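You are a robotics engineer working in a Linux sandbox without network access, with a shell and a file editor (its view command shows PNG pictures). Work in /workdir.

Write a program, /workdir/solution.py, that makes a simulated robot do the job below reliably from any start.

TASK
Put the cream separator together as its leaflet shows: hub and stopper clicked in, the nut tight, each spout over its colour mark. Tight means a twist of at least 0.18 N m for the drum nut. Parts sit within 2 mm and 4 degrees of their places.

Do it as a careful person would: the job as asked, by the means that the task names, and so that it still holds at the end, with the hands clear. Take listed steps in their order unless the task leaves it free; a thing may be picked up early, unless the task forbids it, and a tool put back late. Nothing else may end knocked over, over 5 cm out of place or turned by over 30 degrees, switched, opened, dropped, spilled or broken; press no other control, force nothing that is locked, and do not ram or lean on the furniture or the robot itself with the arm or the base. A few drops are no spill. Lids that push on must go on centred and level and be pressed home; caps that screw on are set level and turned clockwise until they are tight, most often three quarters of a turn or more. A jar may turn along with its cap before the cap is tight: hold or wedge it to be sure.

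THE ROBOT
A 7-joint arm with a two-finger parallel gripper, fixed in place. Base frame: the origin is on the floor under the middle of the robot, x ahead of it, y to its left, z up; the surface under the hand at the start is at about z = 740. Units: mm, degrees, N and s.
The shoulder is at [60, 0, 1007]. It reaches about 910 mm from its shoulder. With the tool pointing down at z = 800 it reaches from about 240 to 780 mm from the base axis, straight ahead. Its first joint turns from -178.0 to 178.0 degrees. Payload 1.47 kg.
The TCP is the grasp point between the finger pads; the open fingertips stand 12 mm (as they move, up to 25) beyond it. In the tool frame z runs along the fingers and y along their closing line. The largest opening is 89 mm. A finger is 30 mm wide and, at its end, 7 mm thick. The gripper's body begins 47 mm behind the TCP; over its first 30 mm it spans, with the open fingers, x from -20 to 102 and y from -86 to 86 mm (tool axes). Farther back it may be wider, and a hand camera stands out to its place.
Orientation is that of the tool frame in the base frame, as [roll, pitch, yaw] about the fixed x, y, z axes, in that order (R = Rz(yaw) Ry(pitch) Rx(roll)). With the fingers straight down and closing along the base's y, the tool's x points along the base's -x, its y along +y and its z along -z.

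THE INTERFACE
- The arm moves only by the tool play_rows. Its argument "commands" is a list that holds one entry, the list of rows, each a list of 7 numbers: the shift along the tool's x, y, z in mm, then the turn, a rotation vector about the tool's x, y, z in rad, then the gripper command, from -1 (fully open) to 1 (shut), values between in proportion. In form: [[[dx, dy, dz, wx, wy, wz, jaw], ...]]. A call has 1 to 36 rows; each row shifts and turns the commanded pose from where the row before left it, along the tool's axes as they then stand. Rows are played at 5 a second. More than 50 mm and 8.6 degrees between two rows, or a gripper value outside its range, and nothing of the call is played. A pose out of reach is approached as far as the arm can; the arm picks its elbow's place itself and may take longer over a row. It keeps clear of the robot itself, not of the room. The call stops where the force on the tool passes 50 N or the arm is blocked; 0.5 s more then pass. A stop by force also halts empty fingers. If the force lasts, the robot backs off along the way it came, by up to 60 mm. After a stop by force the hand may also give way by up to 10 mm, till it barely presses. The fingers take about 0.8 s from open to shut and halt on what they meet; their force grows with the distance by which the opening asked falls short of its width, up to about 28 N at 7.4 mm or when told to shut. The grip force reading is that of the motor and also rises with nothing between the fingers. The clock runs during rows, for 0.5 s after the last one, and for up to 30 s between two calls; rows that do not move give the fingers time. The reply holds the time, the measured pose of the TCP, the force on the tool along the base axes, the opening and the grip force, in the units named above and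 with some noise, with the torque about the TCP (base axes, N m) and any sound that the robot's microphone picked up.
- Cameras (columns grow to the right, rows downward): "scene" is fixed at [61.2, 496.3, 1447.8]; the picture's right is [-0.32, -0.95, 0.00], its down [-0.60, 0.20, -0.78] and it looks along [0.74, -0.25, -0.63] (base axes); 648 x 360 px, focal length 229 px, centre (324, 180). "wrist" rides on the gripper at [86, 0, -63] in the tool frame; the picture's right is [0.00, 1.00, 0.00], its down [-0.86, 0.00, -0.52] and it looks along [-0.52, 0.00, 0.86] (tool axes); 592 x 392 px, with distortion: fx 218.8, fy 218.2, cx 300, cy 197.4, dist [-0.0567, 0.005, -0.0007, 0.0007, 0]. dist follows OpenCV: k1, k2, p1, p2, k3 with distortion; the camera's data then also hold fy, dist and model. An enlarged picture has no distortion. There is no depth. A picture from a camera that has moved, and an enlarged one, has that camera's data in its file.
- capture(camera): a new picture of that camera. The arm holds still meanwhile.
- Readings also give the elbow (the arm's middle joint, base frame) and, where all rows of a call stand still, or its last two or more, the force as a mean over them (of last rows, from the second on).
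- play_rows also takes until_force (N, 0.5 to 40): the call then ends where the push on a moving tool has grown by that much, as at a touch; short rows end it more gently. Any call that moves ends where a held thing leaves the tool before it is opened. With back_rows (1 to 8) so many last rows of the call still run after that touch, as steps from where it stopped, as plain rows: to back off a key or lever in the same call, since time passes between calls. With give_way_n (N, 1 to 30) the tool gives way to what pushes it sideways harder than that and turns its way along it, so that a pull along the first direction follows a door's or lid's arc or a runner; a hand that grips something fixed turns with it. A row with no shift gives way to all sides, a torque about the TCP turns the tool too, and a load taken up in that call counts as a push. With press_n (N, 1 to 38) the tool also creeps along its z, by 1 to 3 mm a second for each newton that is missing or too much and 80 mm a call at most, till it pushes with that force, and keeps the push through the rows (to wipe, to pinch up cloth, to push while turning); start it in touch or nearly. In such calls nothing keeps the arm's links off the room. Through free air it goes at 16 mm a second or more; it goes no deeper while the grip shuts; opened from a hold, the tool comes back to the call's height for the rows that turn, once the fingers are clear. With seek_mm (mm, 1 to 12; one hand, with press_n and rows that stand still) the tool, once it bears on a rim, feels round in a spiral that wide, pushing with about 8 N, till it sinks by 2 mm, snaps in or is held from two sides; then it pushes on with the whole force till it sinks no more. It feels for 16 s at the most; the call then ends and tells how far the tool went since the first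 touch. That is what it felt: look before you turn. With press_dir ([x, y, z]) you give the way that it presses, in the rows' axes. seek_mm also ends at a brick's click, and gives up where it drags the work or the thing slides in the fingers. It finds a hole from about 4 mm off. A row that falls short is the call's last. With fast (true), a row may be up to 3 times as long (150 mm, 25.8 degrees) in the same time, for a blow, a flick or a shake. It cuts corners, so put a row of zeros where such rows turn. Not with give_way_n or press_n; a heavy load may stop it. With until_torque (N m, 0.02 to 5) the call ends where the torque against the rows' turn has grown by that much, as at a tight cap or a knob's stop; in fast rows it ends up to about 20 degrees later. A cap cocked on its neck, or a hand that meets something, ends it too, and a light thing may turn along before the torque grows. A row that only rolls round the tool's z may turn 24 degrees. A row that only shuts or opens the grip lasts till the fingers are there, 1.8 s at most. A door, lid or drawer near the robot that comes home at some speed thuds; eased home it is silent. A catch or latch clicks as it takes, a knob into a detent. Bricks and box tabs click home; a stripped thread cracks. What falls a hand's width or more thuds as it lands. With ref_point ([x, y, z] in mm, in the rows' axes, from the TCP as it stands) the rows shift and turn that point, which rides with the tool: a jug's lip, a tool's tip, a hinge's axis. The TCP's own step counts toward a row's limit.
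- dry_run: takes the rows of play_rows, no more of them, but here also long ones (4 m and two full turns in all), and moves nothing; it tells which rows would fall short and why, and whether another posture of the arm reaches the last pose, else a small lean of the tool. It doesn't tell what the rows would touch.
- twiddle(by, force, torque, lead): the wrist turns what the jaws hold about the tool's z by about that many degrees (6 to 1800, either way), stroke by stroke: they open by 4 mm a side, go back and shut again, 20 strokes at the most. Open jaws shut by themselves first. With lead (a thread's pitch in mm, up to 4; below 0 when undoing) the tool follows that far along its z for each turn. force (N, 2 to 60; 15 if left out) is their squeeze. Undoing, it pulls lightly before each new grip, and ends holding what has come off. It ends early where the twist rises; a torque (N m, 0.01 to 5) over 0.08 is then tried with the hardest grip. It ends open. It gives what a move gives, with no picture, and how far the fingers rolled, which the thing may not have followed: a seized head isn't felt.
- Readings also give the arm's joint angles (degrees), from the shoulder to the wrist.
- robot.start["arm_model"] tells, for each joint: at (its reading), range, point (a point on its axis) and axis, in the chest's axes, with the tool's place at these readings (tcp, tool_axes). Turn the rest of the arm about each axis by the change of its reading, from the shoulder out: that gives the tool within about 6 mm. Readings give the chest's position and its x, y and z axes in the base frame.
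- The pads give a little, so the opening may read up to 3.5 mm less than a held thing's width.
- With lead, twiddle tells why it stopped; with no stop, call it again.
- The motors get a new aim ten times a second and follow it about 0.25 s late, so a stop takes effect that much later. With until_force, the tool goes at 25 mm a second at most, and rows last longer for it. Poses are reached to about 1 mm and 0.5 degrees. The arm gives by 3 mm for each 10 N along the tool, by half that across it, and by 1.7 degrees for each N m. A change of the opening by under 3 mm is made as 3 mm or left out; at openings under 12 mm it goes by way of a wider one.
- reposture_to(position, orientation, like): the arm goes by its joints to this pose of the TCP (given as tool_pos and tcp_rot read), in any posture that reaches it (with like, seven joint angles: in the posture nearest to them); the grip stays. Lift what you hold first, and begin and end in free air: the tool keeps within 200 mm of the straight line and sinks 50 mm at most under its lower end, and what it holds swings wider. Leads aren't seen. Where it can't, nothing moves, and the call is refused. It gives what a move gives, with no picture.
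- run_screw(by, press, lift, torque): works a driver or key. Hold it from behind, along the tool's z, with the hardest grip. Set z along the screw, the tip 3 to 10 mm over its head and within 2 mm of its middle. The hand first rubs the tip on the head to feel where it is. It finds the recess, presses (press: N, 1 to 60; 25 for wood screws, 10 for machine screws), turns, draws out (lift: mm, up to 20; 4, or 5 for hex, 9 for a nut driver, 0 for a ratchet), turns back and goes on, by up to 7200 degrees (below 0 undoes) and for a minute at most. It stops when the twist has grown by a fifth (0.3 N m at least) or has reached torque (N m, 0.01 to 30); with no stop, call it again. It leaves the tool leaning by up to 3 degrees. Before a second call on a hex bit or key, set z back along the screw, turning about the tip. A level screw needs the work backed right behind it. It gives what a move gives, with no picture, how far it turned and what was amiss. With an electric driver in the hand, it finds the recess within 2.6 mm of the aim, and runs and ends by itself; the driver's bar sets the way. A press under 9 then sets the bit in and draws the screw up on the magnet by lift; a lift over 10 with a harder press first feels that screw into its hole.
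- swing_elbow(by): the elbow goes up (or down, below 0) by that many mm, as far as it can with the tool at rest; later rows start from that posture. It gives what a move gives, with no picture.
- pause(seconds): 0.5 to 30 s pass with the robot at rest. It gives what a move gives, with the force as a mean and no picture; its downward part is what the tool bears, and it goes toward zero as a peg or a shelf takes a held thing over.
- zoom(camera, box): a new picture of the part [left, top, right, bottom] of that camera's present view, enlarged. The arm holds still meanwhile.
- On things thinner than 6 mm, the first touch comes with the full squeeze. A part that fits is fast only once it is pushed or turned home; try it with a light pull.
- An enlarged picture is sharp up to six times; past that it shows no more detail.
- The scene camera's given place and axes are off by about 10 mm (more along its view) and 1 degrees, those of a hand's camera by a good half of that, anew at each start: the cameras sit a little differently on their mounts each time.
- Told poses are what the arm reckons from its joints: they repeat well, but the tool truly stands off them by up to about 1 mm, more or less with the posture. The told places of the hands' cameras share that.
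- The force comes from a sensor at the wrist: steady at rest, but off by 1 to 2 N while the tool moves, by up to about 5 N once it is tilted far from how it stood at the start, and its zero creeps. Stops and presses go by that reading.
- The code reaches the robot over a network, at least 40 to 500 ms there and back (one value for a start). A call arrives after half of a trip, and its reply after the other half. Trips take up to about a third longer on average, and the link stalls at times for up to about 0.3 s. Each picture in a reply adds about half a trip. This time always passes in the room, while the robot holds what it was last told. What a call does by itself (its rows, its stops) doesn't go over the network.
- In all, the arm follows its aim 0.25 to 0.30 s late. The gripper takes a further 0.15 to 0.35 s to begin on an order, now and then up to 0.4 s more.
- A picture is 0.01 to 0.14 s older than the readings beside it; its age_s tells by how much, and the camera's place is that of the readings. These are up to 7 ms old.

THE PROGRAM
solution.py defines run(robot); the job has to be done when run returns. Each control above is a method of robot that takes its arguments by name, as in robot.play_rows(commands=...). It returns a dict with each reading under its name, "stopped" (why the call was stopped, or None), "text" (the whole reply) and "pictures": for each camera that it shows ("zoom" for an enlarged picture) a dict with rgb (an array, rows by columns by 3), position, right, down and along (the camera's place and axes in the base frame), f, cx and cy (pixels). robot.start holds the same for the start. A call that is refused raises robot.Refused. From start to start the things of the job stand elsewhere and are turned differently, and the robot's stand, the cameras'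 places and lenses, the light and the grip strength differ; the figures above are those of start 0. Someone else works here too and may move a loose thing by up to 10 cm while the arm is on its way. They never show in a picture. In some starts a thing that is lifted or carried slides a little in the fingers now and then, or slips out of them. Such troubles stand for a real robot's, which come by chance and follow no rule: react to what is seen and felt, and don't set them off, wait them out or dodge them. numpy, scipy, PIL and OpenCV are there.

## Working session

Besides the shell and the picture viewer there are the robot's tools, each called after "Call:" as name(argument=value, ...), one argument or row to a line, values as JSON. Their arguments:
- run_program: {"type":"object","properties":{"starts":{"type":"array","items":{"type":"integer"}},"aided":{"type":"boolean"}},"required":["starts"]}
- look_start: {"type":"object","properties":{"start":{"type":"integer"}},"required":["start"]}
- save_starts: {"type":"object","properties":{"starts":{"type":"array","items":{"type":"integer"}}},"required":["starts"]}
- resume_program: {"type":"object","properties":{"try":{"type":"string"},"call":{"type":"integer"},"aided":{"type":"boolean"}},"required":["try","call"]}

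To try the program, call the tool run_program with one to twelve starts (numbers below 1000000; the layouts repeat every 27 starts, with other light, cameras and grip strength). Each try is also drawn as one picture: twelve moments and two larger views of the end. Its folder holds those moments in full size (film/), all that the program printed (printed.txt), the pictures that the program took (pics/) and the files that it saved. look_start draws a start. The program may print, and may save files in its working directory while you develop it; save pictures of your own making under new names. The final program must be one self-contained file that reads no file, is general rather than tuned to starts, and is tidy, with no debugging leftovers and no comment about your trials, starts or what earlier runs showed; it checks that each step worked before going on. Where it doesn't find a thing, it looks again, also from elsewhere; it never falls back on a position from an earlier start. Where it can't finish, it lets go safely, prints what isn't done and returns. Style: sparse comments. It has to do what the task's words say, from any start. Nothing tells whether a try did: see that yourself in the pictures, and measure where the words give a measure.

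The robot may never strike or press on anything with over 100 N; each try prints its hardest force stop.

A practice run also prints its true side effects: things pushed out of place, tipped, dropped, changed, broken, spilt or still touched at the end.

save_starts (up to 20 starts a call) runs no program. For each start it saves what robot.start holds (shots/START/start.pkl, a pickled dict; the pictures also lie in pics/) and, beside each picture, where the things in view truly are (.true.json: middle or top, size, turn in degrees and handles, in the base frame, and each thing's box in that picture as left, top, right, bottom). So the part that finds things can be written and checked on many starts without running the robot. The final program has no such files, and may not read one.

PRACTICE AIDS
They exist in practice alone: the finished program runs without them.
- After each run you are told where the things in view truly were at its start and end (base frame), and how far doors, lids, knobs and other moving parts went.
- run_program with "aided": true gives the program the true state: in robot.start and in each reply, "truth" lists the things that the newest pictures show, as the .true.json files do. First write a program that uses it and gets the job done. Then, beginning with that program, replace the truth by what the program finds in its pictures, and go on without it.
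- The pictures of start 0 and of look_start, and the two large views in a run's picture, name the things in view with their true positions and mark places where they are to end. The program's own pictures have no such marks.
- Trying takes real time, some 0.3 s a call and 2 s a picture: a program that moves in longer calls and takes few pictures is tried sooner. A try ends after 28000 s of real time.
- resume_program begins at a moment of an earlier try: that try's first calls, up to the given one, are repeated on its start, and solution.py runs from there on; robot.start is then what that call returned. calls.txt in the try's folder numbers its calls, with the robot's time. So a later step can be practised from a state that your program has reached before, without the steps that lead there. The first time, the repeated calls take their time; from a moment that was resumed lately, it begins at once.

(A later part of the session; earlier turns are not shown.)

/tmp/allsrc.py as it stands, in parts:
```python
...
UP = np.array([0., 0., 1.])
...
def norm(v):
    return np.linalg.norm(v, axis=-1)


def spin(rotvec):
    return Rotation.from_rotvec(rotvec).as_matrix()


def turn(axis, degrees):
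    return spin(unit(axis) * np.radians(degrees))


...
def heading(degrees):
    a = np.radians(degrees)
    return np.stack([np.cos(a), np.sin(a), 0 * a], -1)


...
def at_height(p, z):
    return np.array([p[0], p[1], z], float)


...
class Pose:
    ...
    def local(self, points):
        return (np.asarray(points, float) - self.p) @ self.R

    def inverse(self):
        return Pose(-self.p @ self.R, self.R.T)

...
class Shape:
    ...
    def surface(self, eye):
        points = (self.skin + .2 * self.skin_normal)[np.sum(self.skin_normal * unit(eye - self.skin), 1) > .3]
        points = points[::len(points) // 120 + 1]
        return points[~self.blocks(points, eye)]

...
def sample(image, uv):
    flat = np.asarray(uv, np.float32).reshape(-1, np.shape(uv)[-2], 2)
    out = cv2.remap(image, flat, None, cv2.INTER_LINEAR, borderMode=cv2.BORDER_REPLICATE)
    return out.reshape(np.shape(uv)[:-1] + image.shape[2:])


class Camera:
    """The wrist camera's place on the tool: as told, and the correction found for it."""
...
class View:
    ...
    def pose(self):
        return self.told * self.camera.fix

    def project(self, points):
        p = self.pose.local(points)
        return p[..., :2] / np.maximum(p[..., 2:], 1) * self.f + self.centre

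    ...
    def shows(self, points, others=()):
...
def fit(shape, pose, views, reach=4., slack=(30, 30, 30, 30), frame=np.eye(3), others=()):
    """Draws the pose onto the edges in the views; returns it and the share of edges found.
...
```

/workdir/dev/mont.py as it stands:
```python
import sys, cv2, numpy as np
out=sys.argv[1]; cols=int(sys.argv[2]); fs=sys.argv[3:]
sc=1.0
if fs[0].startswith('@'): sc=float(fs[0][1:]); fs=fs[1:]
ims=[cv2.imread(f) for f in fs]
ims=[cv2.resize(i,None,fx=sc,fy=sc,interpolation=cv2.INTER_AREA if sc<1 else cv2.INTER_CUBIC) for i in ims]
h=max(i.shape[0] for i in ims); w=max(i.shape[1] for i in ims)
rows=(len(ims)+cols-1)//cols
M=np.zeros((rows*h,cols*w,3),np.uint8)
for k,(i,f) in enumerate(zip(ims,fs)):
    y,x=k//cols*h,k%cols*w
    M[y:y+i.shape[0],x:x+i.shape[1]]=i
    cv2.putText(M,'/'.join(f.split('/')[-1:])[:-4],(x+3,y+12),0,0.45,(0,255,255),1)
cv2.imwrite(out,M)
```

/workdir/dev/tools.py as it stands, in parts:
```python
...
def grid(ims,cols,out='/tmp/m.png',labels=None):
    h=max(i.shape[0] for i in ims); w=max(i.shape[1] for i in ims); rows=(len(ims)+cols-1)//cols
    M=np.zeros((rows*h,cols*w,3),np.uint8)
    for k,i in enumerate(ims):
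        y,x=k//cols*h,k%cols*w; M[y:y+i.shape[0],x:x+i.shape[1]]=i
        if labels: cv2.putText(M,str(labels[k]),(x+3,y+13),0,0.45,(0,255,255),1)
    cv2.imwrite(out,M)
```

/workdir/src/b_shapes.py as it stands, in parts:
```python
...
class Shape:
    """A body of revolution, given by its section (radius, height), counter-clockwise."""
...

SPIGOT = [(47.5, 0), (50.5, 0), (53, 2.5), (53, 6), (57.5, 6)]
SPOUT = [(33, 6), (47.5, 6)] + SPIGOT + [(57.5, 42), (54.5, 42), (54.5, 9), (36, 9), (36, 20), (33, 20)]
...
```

View /tmp/m.png

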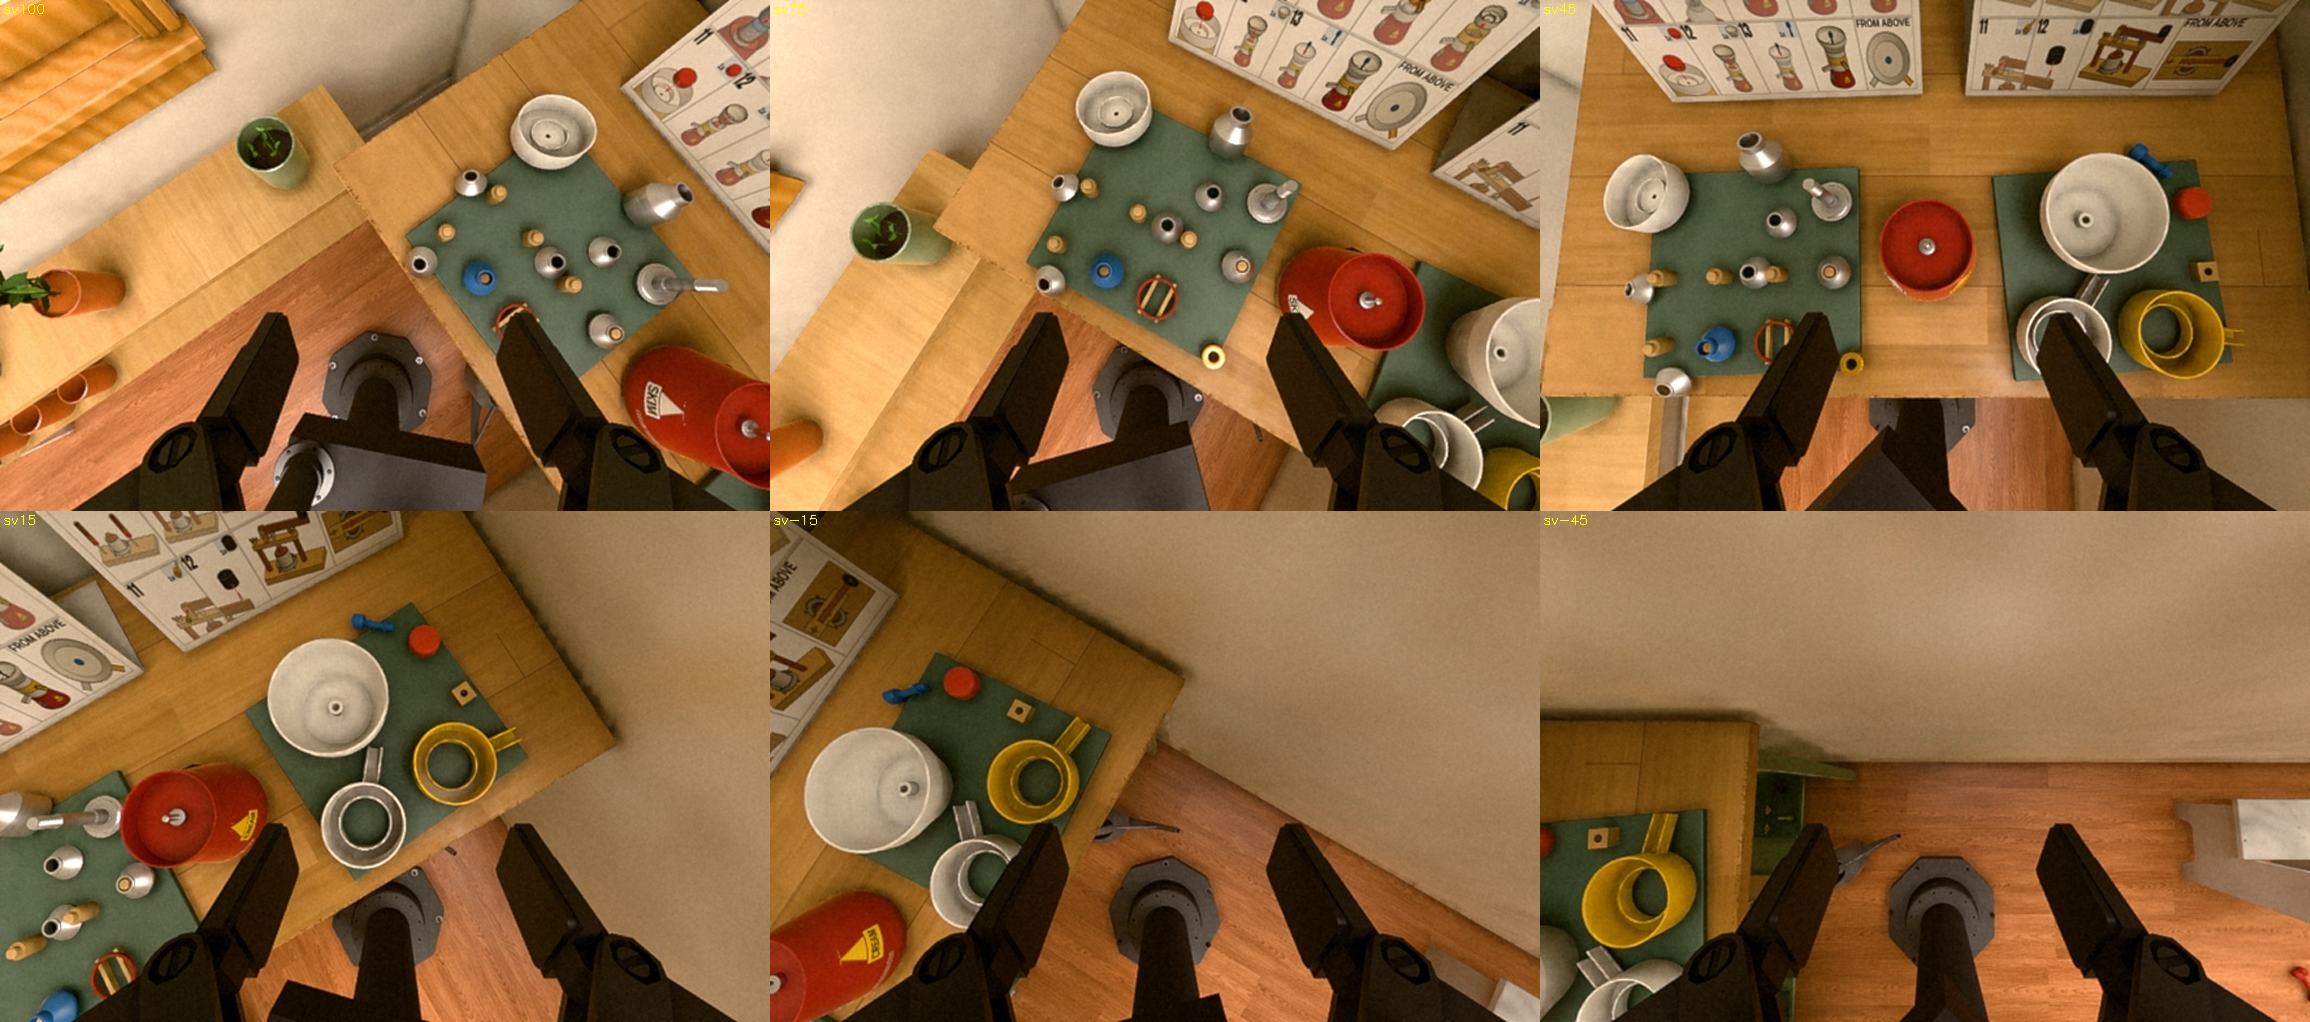

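```bash
cd /workdir
python3 - <<'E'
import re
s=open('/workdir/src/b_shapes.py').read()
i=s.index('SPIGOT =')
s=s[:i]+'''SPIGOT = [(50.3, 6), (50.3, 0), (52.2, 0), (54.1, 2), (54.1, 6), (57.5, 6)]
SPOUT = [(36, 6)] + SPIGOT + [(57.5, 42), (55, 42), (55, 9), (38.5, 9), (38.5, 21), (36, 21)]
CHUTE = [[(58, y, 22), (112, y, 15)] for y in (-11, 11)]
CONE = [(23.5, 0), (25, 0), (25, 2.7), (13.3, 16), (12.3, 16)]

HOUSING = Shape('housing', 'red', [
    (0, 0), (75.5, 0), (75.5, 6), (57.5, 80), (57.5, 96), (55, 96), (55, 78), (10, 78), (10, 84),
    (4, 84), (4, 99), (3, 100), (0, 100)])
HUB = Shape('hub', 'steel', [
    (4.2, 16), (4.2, 1), (5, 0), (31, 0), (31, 8), (25.2, 8), (25.2, 10), (12, 10), (12, 23.6), (9, 23.6), (9, 60),
    (8, 60), (8, 80), (0, 80), (0, 16)])
GASKET = Shape('gasket', 'red', [(27, 0), (31, 0), (31, 4), (27, 4)])
DISC = Shape('cone disc', 'steel', CONE + [(12.3, 18), (9.75, 18), (9.75, 14), (12, 14)])
NECKED = Shape('long necked disc', 'blue', CONE + [(12.3, 24), (9.75, 24), (9.75, 14), (12, 14)])
HOOD = Shape('hood', 'steel', [
    (27.7, 0), (31, 0), (31, 30.3), (17.5, 44.6), (17.5, 54), (13.8, 54), (13.8, 44), (27.7, 29)])
NUT = Shape('nut', 'yellow', [(8.6, 0), (17, 0), (17, 12), (8.6, 12)])
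SKIM = Shape('skim milk spout', 'white', SPOUT, CHUTE)
CREAM = Shape('cream spout', 'yellow', SPOUT, CHUTE)
CHAMBER = Shape('float chamber', 'white', [(0, 6)] + SPIGOT + [
    (57.5, 32), (55, 32), (55, 9), (28.5, 9), (28.5, 15), (26.2, 15), (26.2, 9), (0, 9)])
FLOAT = Shape('float', 'red', [(0, 0), (22.5, 0), (24, 1.5), (24, 14.5), (22.5, 16), (0, 16)])
BOWL = Shape('milk bowl', 'white', [(0, 6)] + SPIGOT + [
    (80, 46.5), (80, 66), (77, 66), (77, 47.5), (55, 9), (10.8, 9), (10.8, 25), (5.8, 25), (5.8, 9), (0, 9)])
STOPPER = Shape('stopper', 'blue', [
    (0, 0), (4, 0), (5.3, 2), (5.3, 12), (8.2, 12), (8.2, 16), (5.2, 16), (5.2, 50), (8, 50), (11, 53), (11, 67),
    (8, 70), (0, 70)])
PEG = Shape('peg', 'wood', [(0, 0), (12, 0), (12, 22), (7, 22), (7, 28), (0, 28)])
'''
open('/workdir/src/b_shapes.py','w').write(s)
E
cat > dev/data.py <<'E'
from tools import *
import os
def folder(s): return [d for d in sorted(glob.glob(f'/workdir/runs/*_start{s}')) if os.path.exists(d+'/data.pkl')][0]
def load(s, fix=True):
    out,tr,st=pickle.load(open(folder(s)+'/data.pkl','rb'))
    cam=Camera(st); V={t:View(p,cam,w) for t,p,w in out}
    if fix and os.path.exists(f'/workdir/dev/fix{s}.pkl'):
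        p,R=pickle.load(open(f'/workdir/dev/fix{s}.pkl','rb')); cam.fix=Pose(p,R)
    return cam,V,tr,st
E
cat > /tmp/t.py <<'E'
import sys; sys.path.insert(0,'/workdir/dev')
from data import *
from scipy.optimize import least_squares
for s in range(15):
    cam,V,tr,st=load(s,False)
    H=np.array([t for t in tr if t['name']=='separator housing'][-1]['centre'])
    hv=[v for t,v in V.items() if t[0]=='h']; obs=[]; sc=[]
    t0=time.time()
    for v in hv:
        best=max((fit(HOUSING,Pose(at_height(H,740)+v.pose.R@d),[v],6,(20,20,20,1)) for d in ([0,0,0],[6,0,0],[-6,0,0],[0,6,0],[0,-6,0],[0,0,8],[0,0,-8])),key=lambda x:x[1])
        obs.append(v.pose.inverse()*best[0]); sc.append(best[1])
    def res(x):
        F=Pose(x[:3],spin(x[3:6]/200)); r=[]
        for v,o in zip(hv,obs):
            C=v.told*F
            r+=list((C.local(x[6:]+UP*90)-o([0,0,90]))*[1,1,.3])
        return np.r_[r,x[:6]*.04,(x[8]-740)*.4]
    x=least_squares(res,np.r_[np.zeros(6),H[:2],740]).x
    cam.fix=Pose(x[:3],spin(x[3:6]/200)); pickle.dump((cam.fix.p,cam.fix.R),open(f'/workdir/dev/fix{s}.pkl','wb'))
    print(s,np.round(sc,2),x[:3].round(1),np.degrees(x[3:6]/200).round(2),(x[6:]-at_height(H,740)).round(1),'rms %.2f'%np.sqrt(np.mean(res(x)[:3*len(hv)]**2)),'%.1fs'%(time.time()-t0))
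E
python3 /tmp/t.py
```

```text
0 [0.7  0.67 0.66 0.6  0.63 0.69] [ 1.  -1.2 -5.7] [-0.23  0.7   0.87] [-0.  -0.7  0. ] rms 0.18 0.9s
1 [0.67 0.64 0.6  0.64 0.63 0.64] [ -2.7   1.3 -13.2] [ 0.07  0.18 -0.91] [-0.7  0.9 -0.4] rms 0.18 0.8s
2 [0.64 0.53 0.54 0.6  0.6  0.59] [-3.4  3.  -6.3] [-0.65 -0.13 -0.42] [-1.8  0.1 -0.1] rms 0.18 0.9s
3 [0.63 0.6  0.66 0.61 0.57 0.62] [-4.  -1.3 -6.2] [-0.51 -0.12  0.12] [ 0.6 -1.7  0.1] rms 0.20 0.8s
4 [0.69 0.7  0.64 0.67 0.59 0.69] [-3.3 -1.1  6.3] [-0.47  0.11 -0.27] [ 0.  -0.9 -0.4] rms 0.23 0.9s
5 [0.72 0.72 0.68 0.67 0.67 0.72] [ 1.8 -1.4  0.9] [-0.29 -0.07 -0.26] [ 0.6 -1.5 -0. ] rms 0.18 0.9s
6 [0.7  0.4  0.65 0.34 0.57 0.69] [-1.3 -2.1 11.9] [ 0.71  0.59 -0.62] [0.9 1.1 3.8] rms 1.38 0.9s
7 [0.69 0.7  0.66 0.64 0.64 0.69] [ 3.4 -4.4 -7.7] [-0.23  0.16 -0.07] [ 0.2 -0.2 -0.4] rms 0.19 0.8s
8 [0.62 0.66 0.62 0.6  0.62 0.6 ] [ 4.9  2.2 -5.3] [ 0.43  0.24 -0.06] [-0.2  0.8 -0.3] rms 0.16 0.8s
9 [0.62 0.67 0.61 0.59 0.62 0.67] [ 0.7 -4.   1.7] [-0.18  0.34 -0.64] [ 0.6 -0.6 -0.1] rms 0.14 0.8s
10 [0.69 0.66 0.67 0.62 0.63 0.68] [ 2.5 -2.5  2.2] [-0.04  0.57  0.61] [ 0.6 -1.6  0.1] rms 0.20 0.9s
11 [0.69 0.69 0.64 0.64 0.62 0.71] [ 6.8 -2.5 -5.8] [-0.14  0.12 -0.3 ] [ 0.3 -0.6 -0.3] rms 0.20 0.8s
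12 [0.75 0.62 0.65 0.7  0.68 0.74] [-3.1  0.3 -6.9] [-0.28  0.17  0.24] [-2.4 -0.9 -0.2] rms 0.19 0.9s
13 [0.66 0.59 0.59 0.61 0.61 0.67] [-3.7  0.9  1.4] [-0.04  0.04 -0.48] [ 0.4 -0.7  0.2] rms 0.17 0.8s
14 [0.74 0.63 0.61 0.63 0.66 0.72] [-0.3  7.1 -3.6] [-0.19  0.35  0.66] [ 0.2 -1.1 -0.2] rms 0.23 0.9s
```

```bash
cd /workdir && cat > /tmp/t.py <<'E'
import sys; sys.path.insert(0,'/workdir/dev')
from data import *
ims=[]
for s in (0,4,7,11,12,14):
    cam,V,tr,st=load(s)
    g=[t for t in tr if t['name']=='rubber gasket'][0]; h=[t for t in tr if t['name']=='separator housing'][0]
    F=Pose(at_height(h['centre'],745),turn(UP,g['yaw']))   # x to the right, y away
    xs=np.arange(-700,700,2.); ys=np.arange(420,-260,-2.)
    P=F(np.stack([*np.meshgrid(xs,ys),np.zeros((len(ys),len(xs)))],-1))
    best=np.full(P.shape[:2],1e9); im=np.zeros(P.shape)
    for t,v in V.items():
        if t[0]!='s': continue
        ok=v.shows(P.reshape(-1,3)).reshape(P.shape[:2]); d=norm(P-v.pose.p)+1e9*~ok
        c=sample(v.rgb,v.project(P)); m=d<best; im[m]=c[m]; best[m]=d[m]
    im=np.ascontiguousarray(im[...,::-1].astype(np.uint8))
    for x in range(-600,700,100): cv2.line(im,((x+700)//2,330),((x+700)//2,340),(0,255,255))
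    for y in range(-200,500,100): cv2.line(im,(0,(420-y)//2),(10,(420-y)//2),(0,255,255))
    ims.append(im); print(s,F.local([60,0,0]).round())
grid(ims,2,labels=[0,4,7,11,12,14])
E
python3 /tmp/t.py
```

```text
0 [  -9. -440. -745.]
4 [  31. -480. -745.]
7 [ 141. -469. -745.]
11 [  61. -398. -745.]
12 [ 118. -488. -745.]
14 [  65. -434. -745.]
```

View /tmp/m.png

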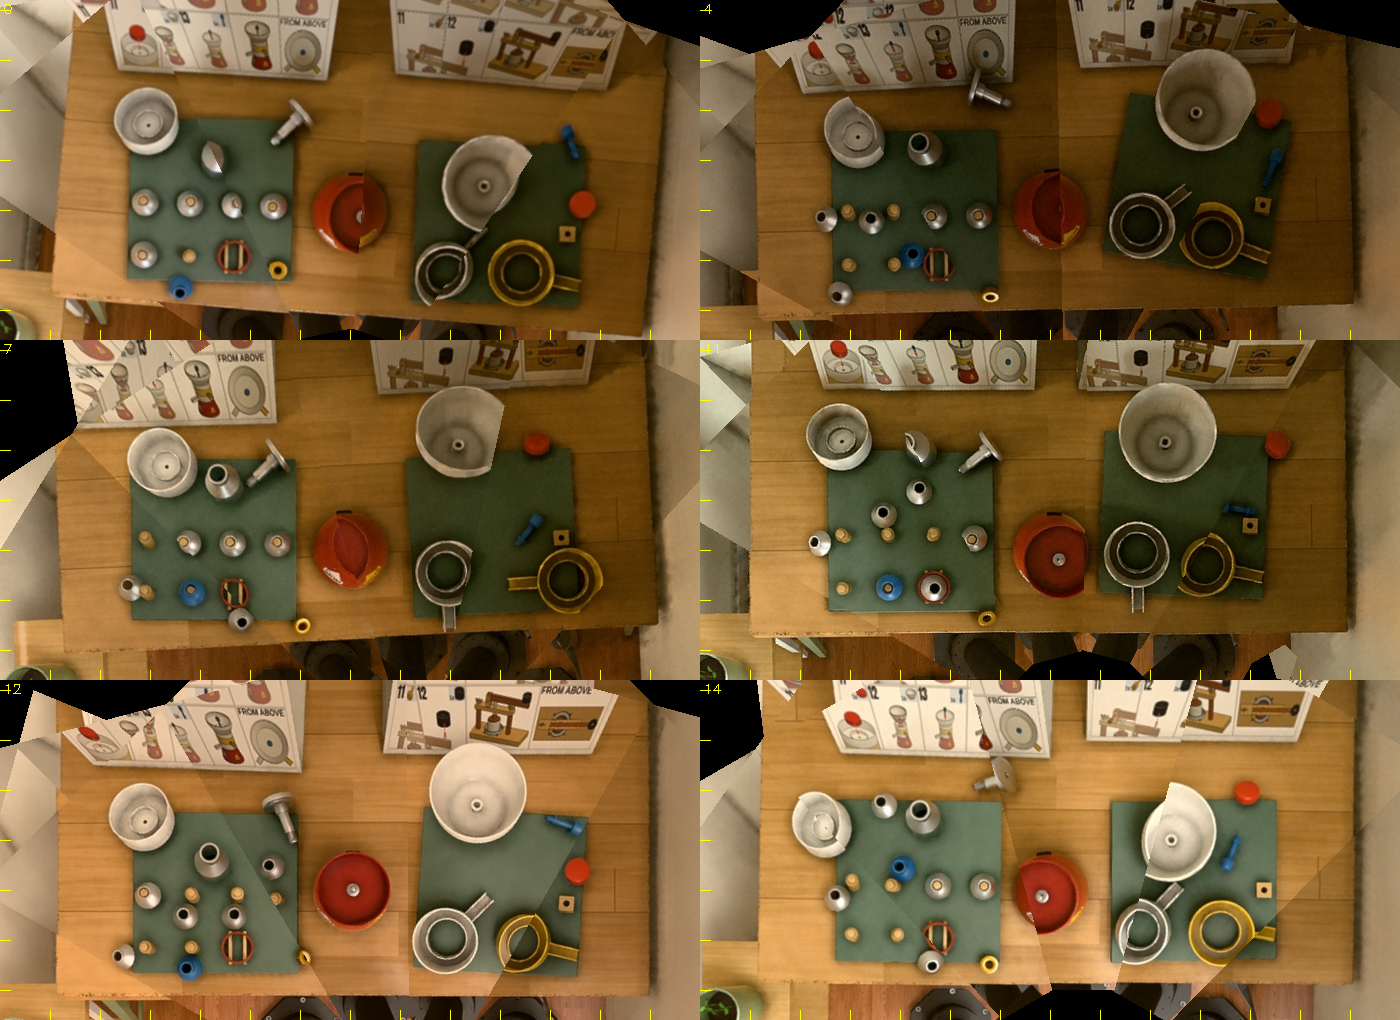

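```bash
cd /workdir && python3 - <<'E'
import json,glob
seen=set()
for f in sorted(glob.glob('shots/*/pics/*.true.json'))+sorted(glob.glob('runs/*/pics/*.true.json')):
    d=json.load(open(f)); L=d if isinstance(d,list) else d.get('things',d)
    for t in L:
        if ('leaf' in t['name'] or 'board' in t['name']) and (t['name'],) not in seen:
            seen.add((t['name'],)); print(f,t)
E
grep -ho "[a-z ]*leaflet middle[^;]*" -r runs/*/*.txt | sort | uniq | head
cat > /tmp/t.py <<'E'
import sys; sys.path.insert(0,'/workdir/dev')
from data import *
cam,V,tr,st=load(11)
g=[t for t in tr if t['name']=='rubber gasket'][0]; h=[t for t in tr if t['name']=='separator housing'][0]
ims=[]
F=Pose(at_height(h['centre'],740),turn(UP,g['yaw']))
for lean in (10,17,24):
  for t in ('sv15','sv45'):
    v=V[t]; xs=np.arange(-520,20,1.5); ys=np.arange(200,-20,-1.5)
    X,Y=np.meshgrid(xs,ys); P=F(np.stack([X,322+Y*np.sin(np.radians(lean)),Y*np.cos(np.radians(lean))],-1))
    im=np.ascontiguousarray(sample(v.rgb,v.project(P))[...,::-1].astype(np.uint8))
    for x in (48,327): cv2.line(im,(x,0),(x,200),(255,0,255))
    ims.append(im)
grid(ims,2,labels=[10,10,17,17,24,24])
E
python3 /tmp/t.py; python3 dev/mont.py /tmp/m2.png 2 /tmp/m.png shots/11/pics/*scene.png
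```

```text
(no output)
```

View /tmp/m2.png

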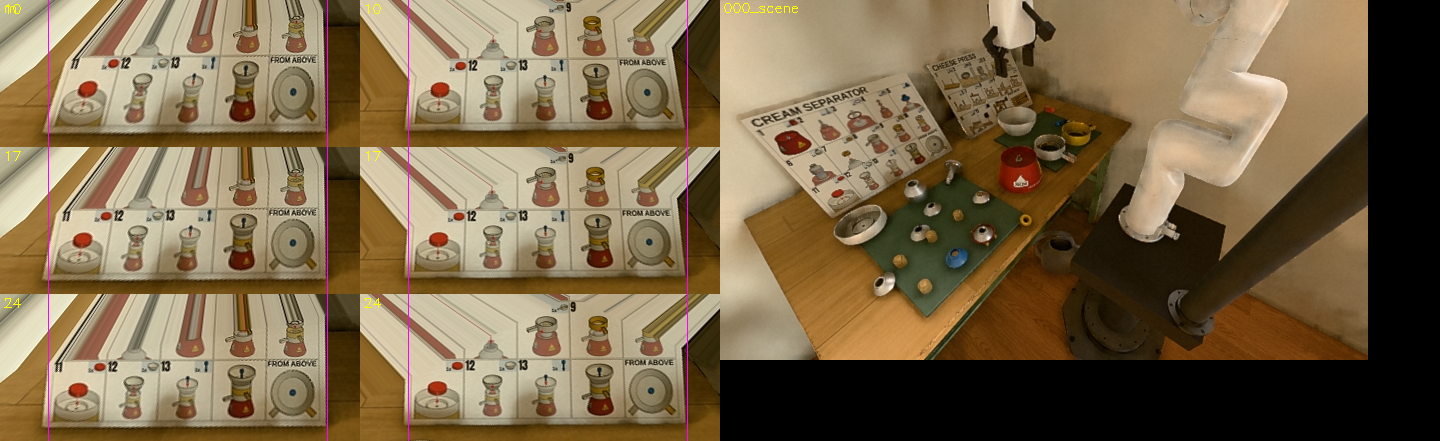

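```bash
cd /workdir && cat > /tmp/t.py <<'E'
import sys; sys.path.insert(0,'/workdir/dev')
from data import *
N={'separator housing':HOUSING,'rubber gasket':GASKET,'cone disc':DISC,'long necked disc':NECKED,'drum hood':HOOD,'skim milk spout':SKIM,'cream spout':CREAM,'float chamber':CHAMBER,'hollow float':FLOAT,'milk bowl':BOWL,'drum nut':NUT}
C={}
for s in range(15):
    cam,V,tr,st=load(s); sv=[v for t,v in V.items() if t[0]=='s']
    g=[t for t in tr if t['name']=='rubber gasket'][0]; h=[t for t in tr if t['name']=='separator housing'][0]
    F=Pose(at_height(g['centre'],750),turn(UP,g['yaw']))
    def cols(P,blur=True):
        return np.vstack([sample(v.smooth,v.project(P[ok])) for v in sv if (ok:=v.shows(P)&(norm(P-v.pose.p)<520)).any()])
    X,Y=np.meshgrid(np.arange(-200,100,8.),np.arange(-30,250,8.)); P=F(np.c_[X.ravel(),Y.ravel(),0*X.ravel()])
    m=cols(P); med=np.median(m,0); print(s,med.round(),end=' | ')
    wb=np.array([1.,1,1])/med*med[1]*np.array([.62,1,.8])
    C.setdefault('mat',[]).append(m[np.abs(np.log((m+1)/med)).max(1)<.5]*wb)
    X,Y=np.meshgrid(np.arange(130,330,8.),np.arange(190,300,8.)); C.setdefault('wood',[]).append(cols(F(np.c_[X.ravel(),Y.ravel(),0*X.ravel()-10]))*wb)
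    for t in tr:
        if t['name'] in N and t['tilt']<2:
            sh=N[t['name']]; c=np.array(t['centre'])-sh.middle
            if sh in(SKIM,CREAM): c=c-27.5*heading(t['yaw']-90)
            po=Pose(c)
            for v in sv:
                p=po(sh.surface(po.local(v.pose.p))); ok=v.shows(p)
                if ok.sum()>20 and norm(c-v.pose.p)<560: C.setdefault(sh.name,[]).append(sample(v.smooth,v.project(p[ok]))*wb)
ims=[]
for k,c in C.items():
    c=np.vstack(c)+6; a=np.log(c[:,0]/c[:,1]); b=np.log(c[:,2]/c[:,1])
    H=np.histogram2d(-b,a,bins=110,range=[[-1.2,2.4],[-1.4,2.2]])[0]; H=(H/H.max())**.4*255
    im=cv2.resize(cv2.applyColorMap(H.astype(np.uint8),cv2.COLORMAP_INFERNO),None,fx=2.5,fy=2.5,interpolation=0)
    for x in (-1,0,1,2): cv2.line(im,(int((x+1.4)/3.6*275),0),(int((x+1.4)/3.6*275),275),(90,90,90)); cv2.line(im,(0,int((x+1.2)/3.6*275)),(275,int((x+1.2)/3.6*275)),(90,90,90))
    ims.append(im); print('\n',k,np.percentile(a,[10,50,90]).round(2),np.percentile(b,[10,50,90]).round(2),np.percentile(c[:,1],[10,50,90]).round(),end='')
grid(ims,5,labels=list(C))
E
python3 /tmp/t.py
```

```text
0 [79. 86. 64.] | 1 [72. 78. 52.] | 2 [ 99. 107.  81.] | 3 [49. 57. 39.] | 4 [42. 46. 23.] | 5 [85. 92. 68.] | 6 [47. 55. 32.] | 7 [74. 82. 56.] | 8 [44. 47. 20.] | 9 [62. 71. 46.] | 10 [49. 55. 30.] | 11 [65. 74. 45.] | 12 [92. 94. 67.] | 13 [86. 93. 66.] | 14 [ 98. 111.  84.] | 
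 mat [-0.48 -0.45 -0.35] [-0.32 -0.2  -0.11] [ 53.  83. 115.]
 wood [-0.02  0.05  0.15] [-1.41 -0.97 -0.63] [ 51.  84. 132.]
 housing [0.3  0.86 1.19] [-1.49 -0.93 -0.36] [17. 32. 61.]
 gasket [-0.05  0.28  0.49] [-0.86 -0.57 -0.35] [30. 49. 76.]
 cone disc [-0.36 -0.27 -0.14] [-0.31 -0.08  0.17] [ 58. 111. 177.]
 hood [-0.48 -0.28 -0.11] [-0.57 -0.15  0.09] [ 41.  88. 153.]
 skim milk spout [-0.29 -0.18 -0.03] [-0.71 -0.18  0.02] [ 31.  75. 144.]
 cream spout [-0.1   0.01  0.15] [-2.31 -1.41 -0.77] [ 30.  66. 123.]
 float [0.36 0.76 0.89] [-1.44 -1.18 -0.66] [26. 45. 74.]
 milk bowl [-0.29 -0.21 -0.09] [-0.34 -0.09  0.06] [ 63. 115. 200.]
 nut [-0.24 -0.03  0.14] [-1.64 -1.19 -0.49] [ 40.  88. 166.]
 long necked disc [-1.18 -0.88 -0.56] [0.1  0.42 0.76] [ 41.  70. 107.]
 float chamber [-0.27 -0.22 -0.17] [-0.06  0.11  0.25] [ 75. 112. 169.]
```

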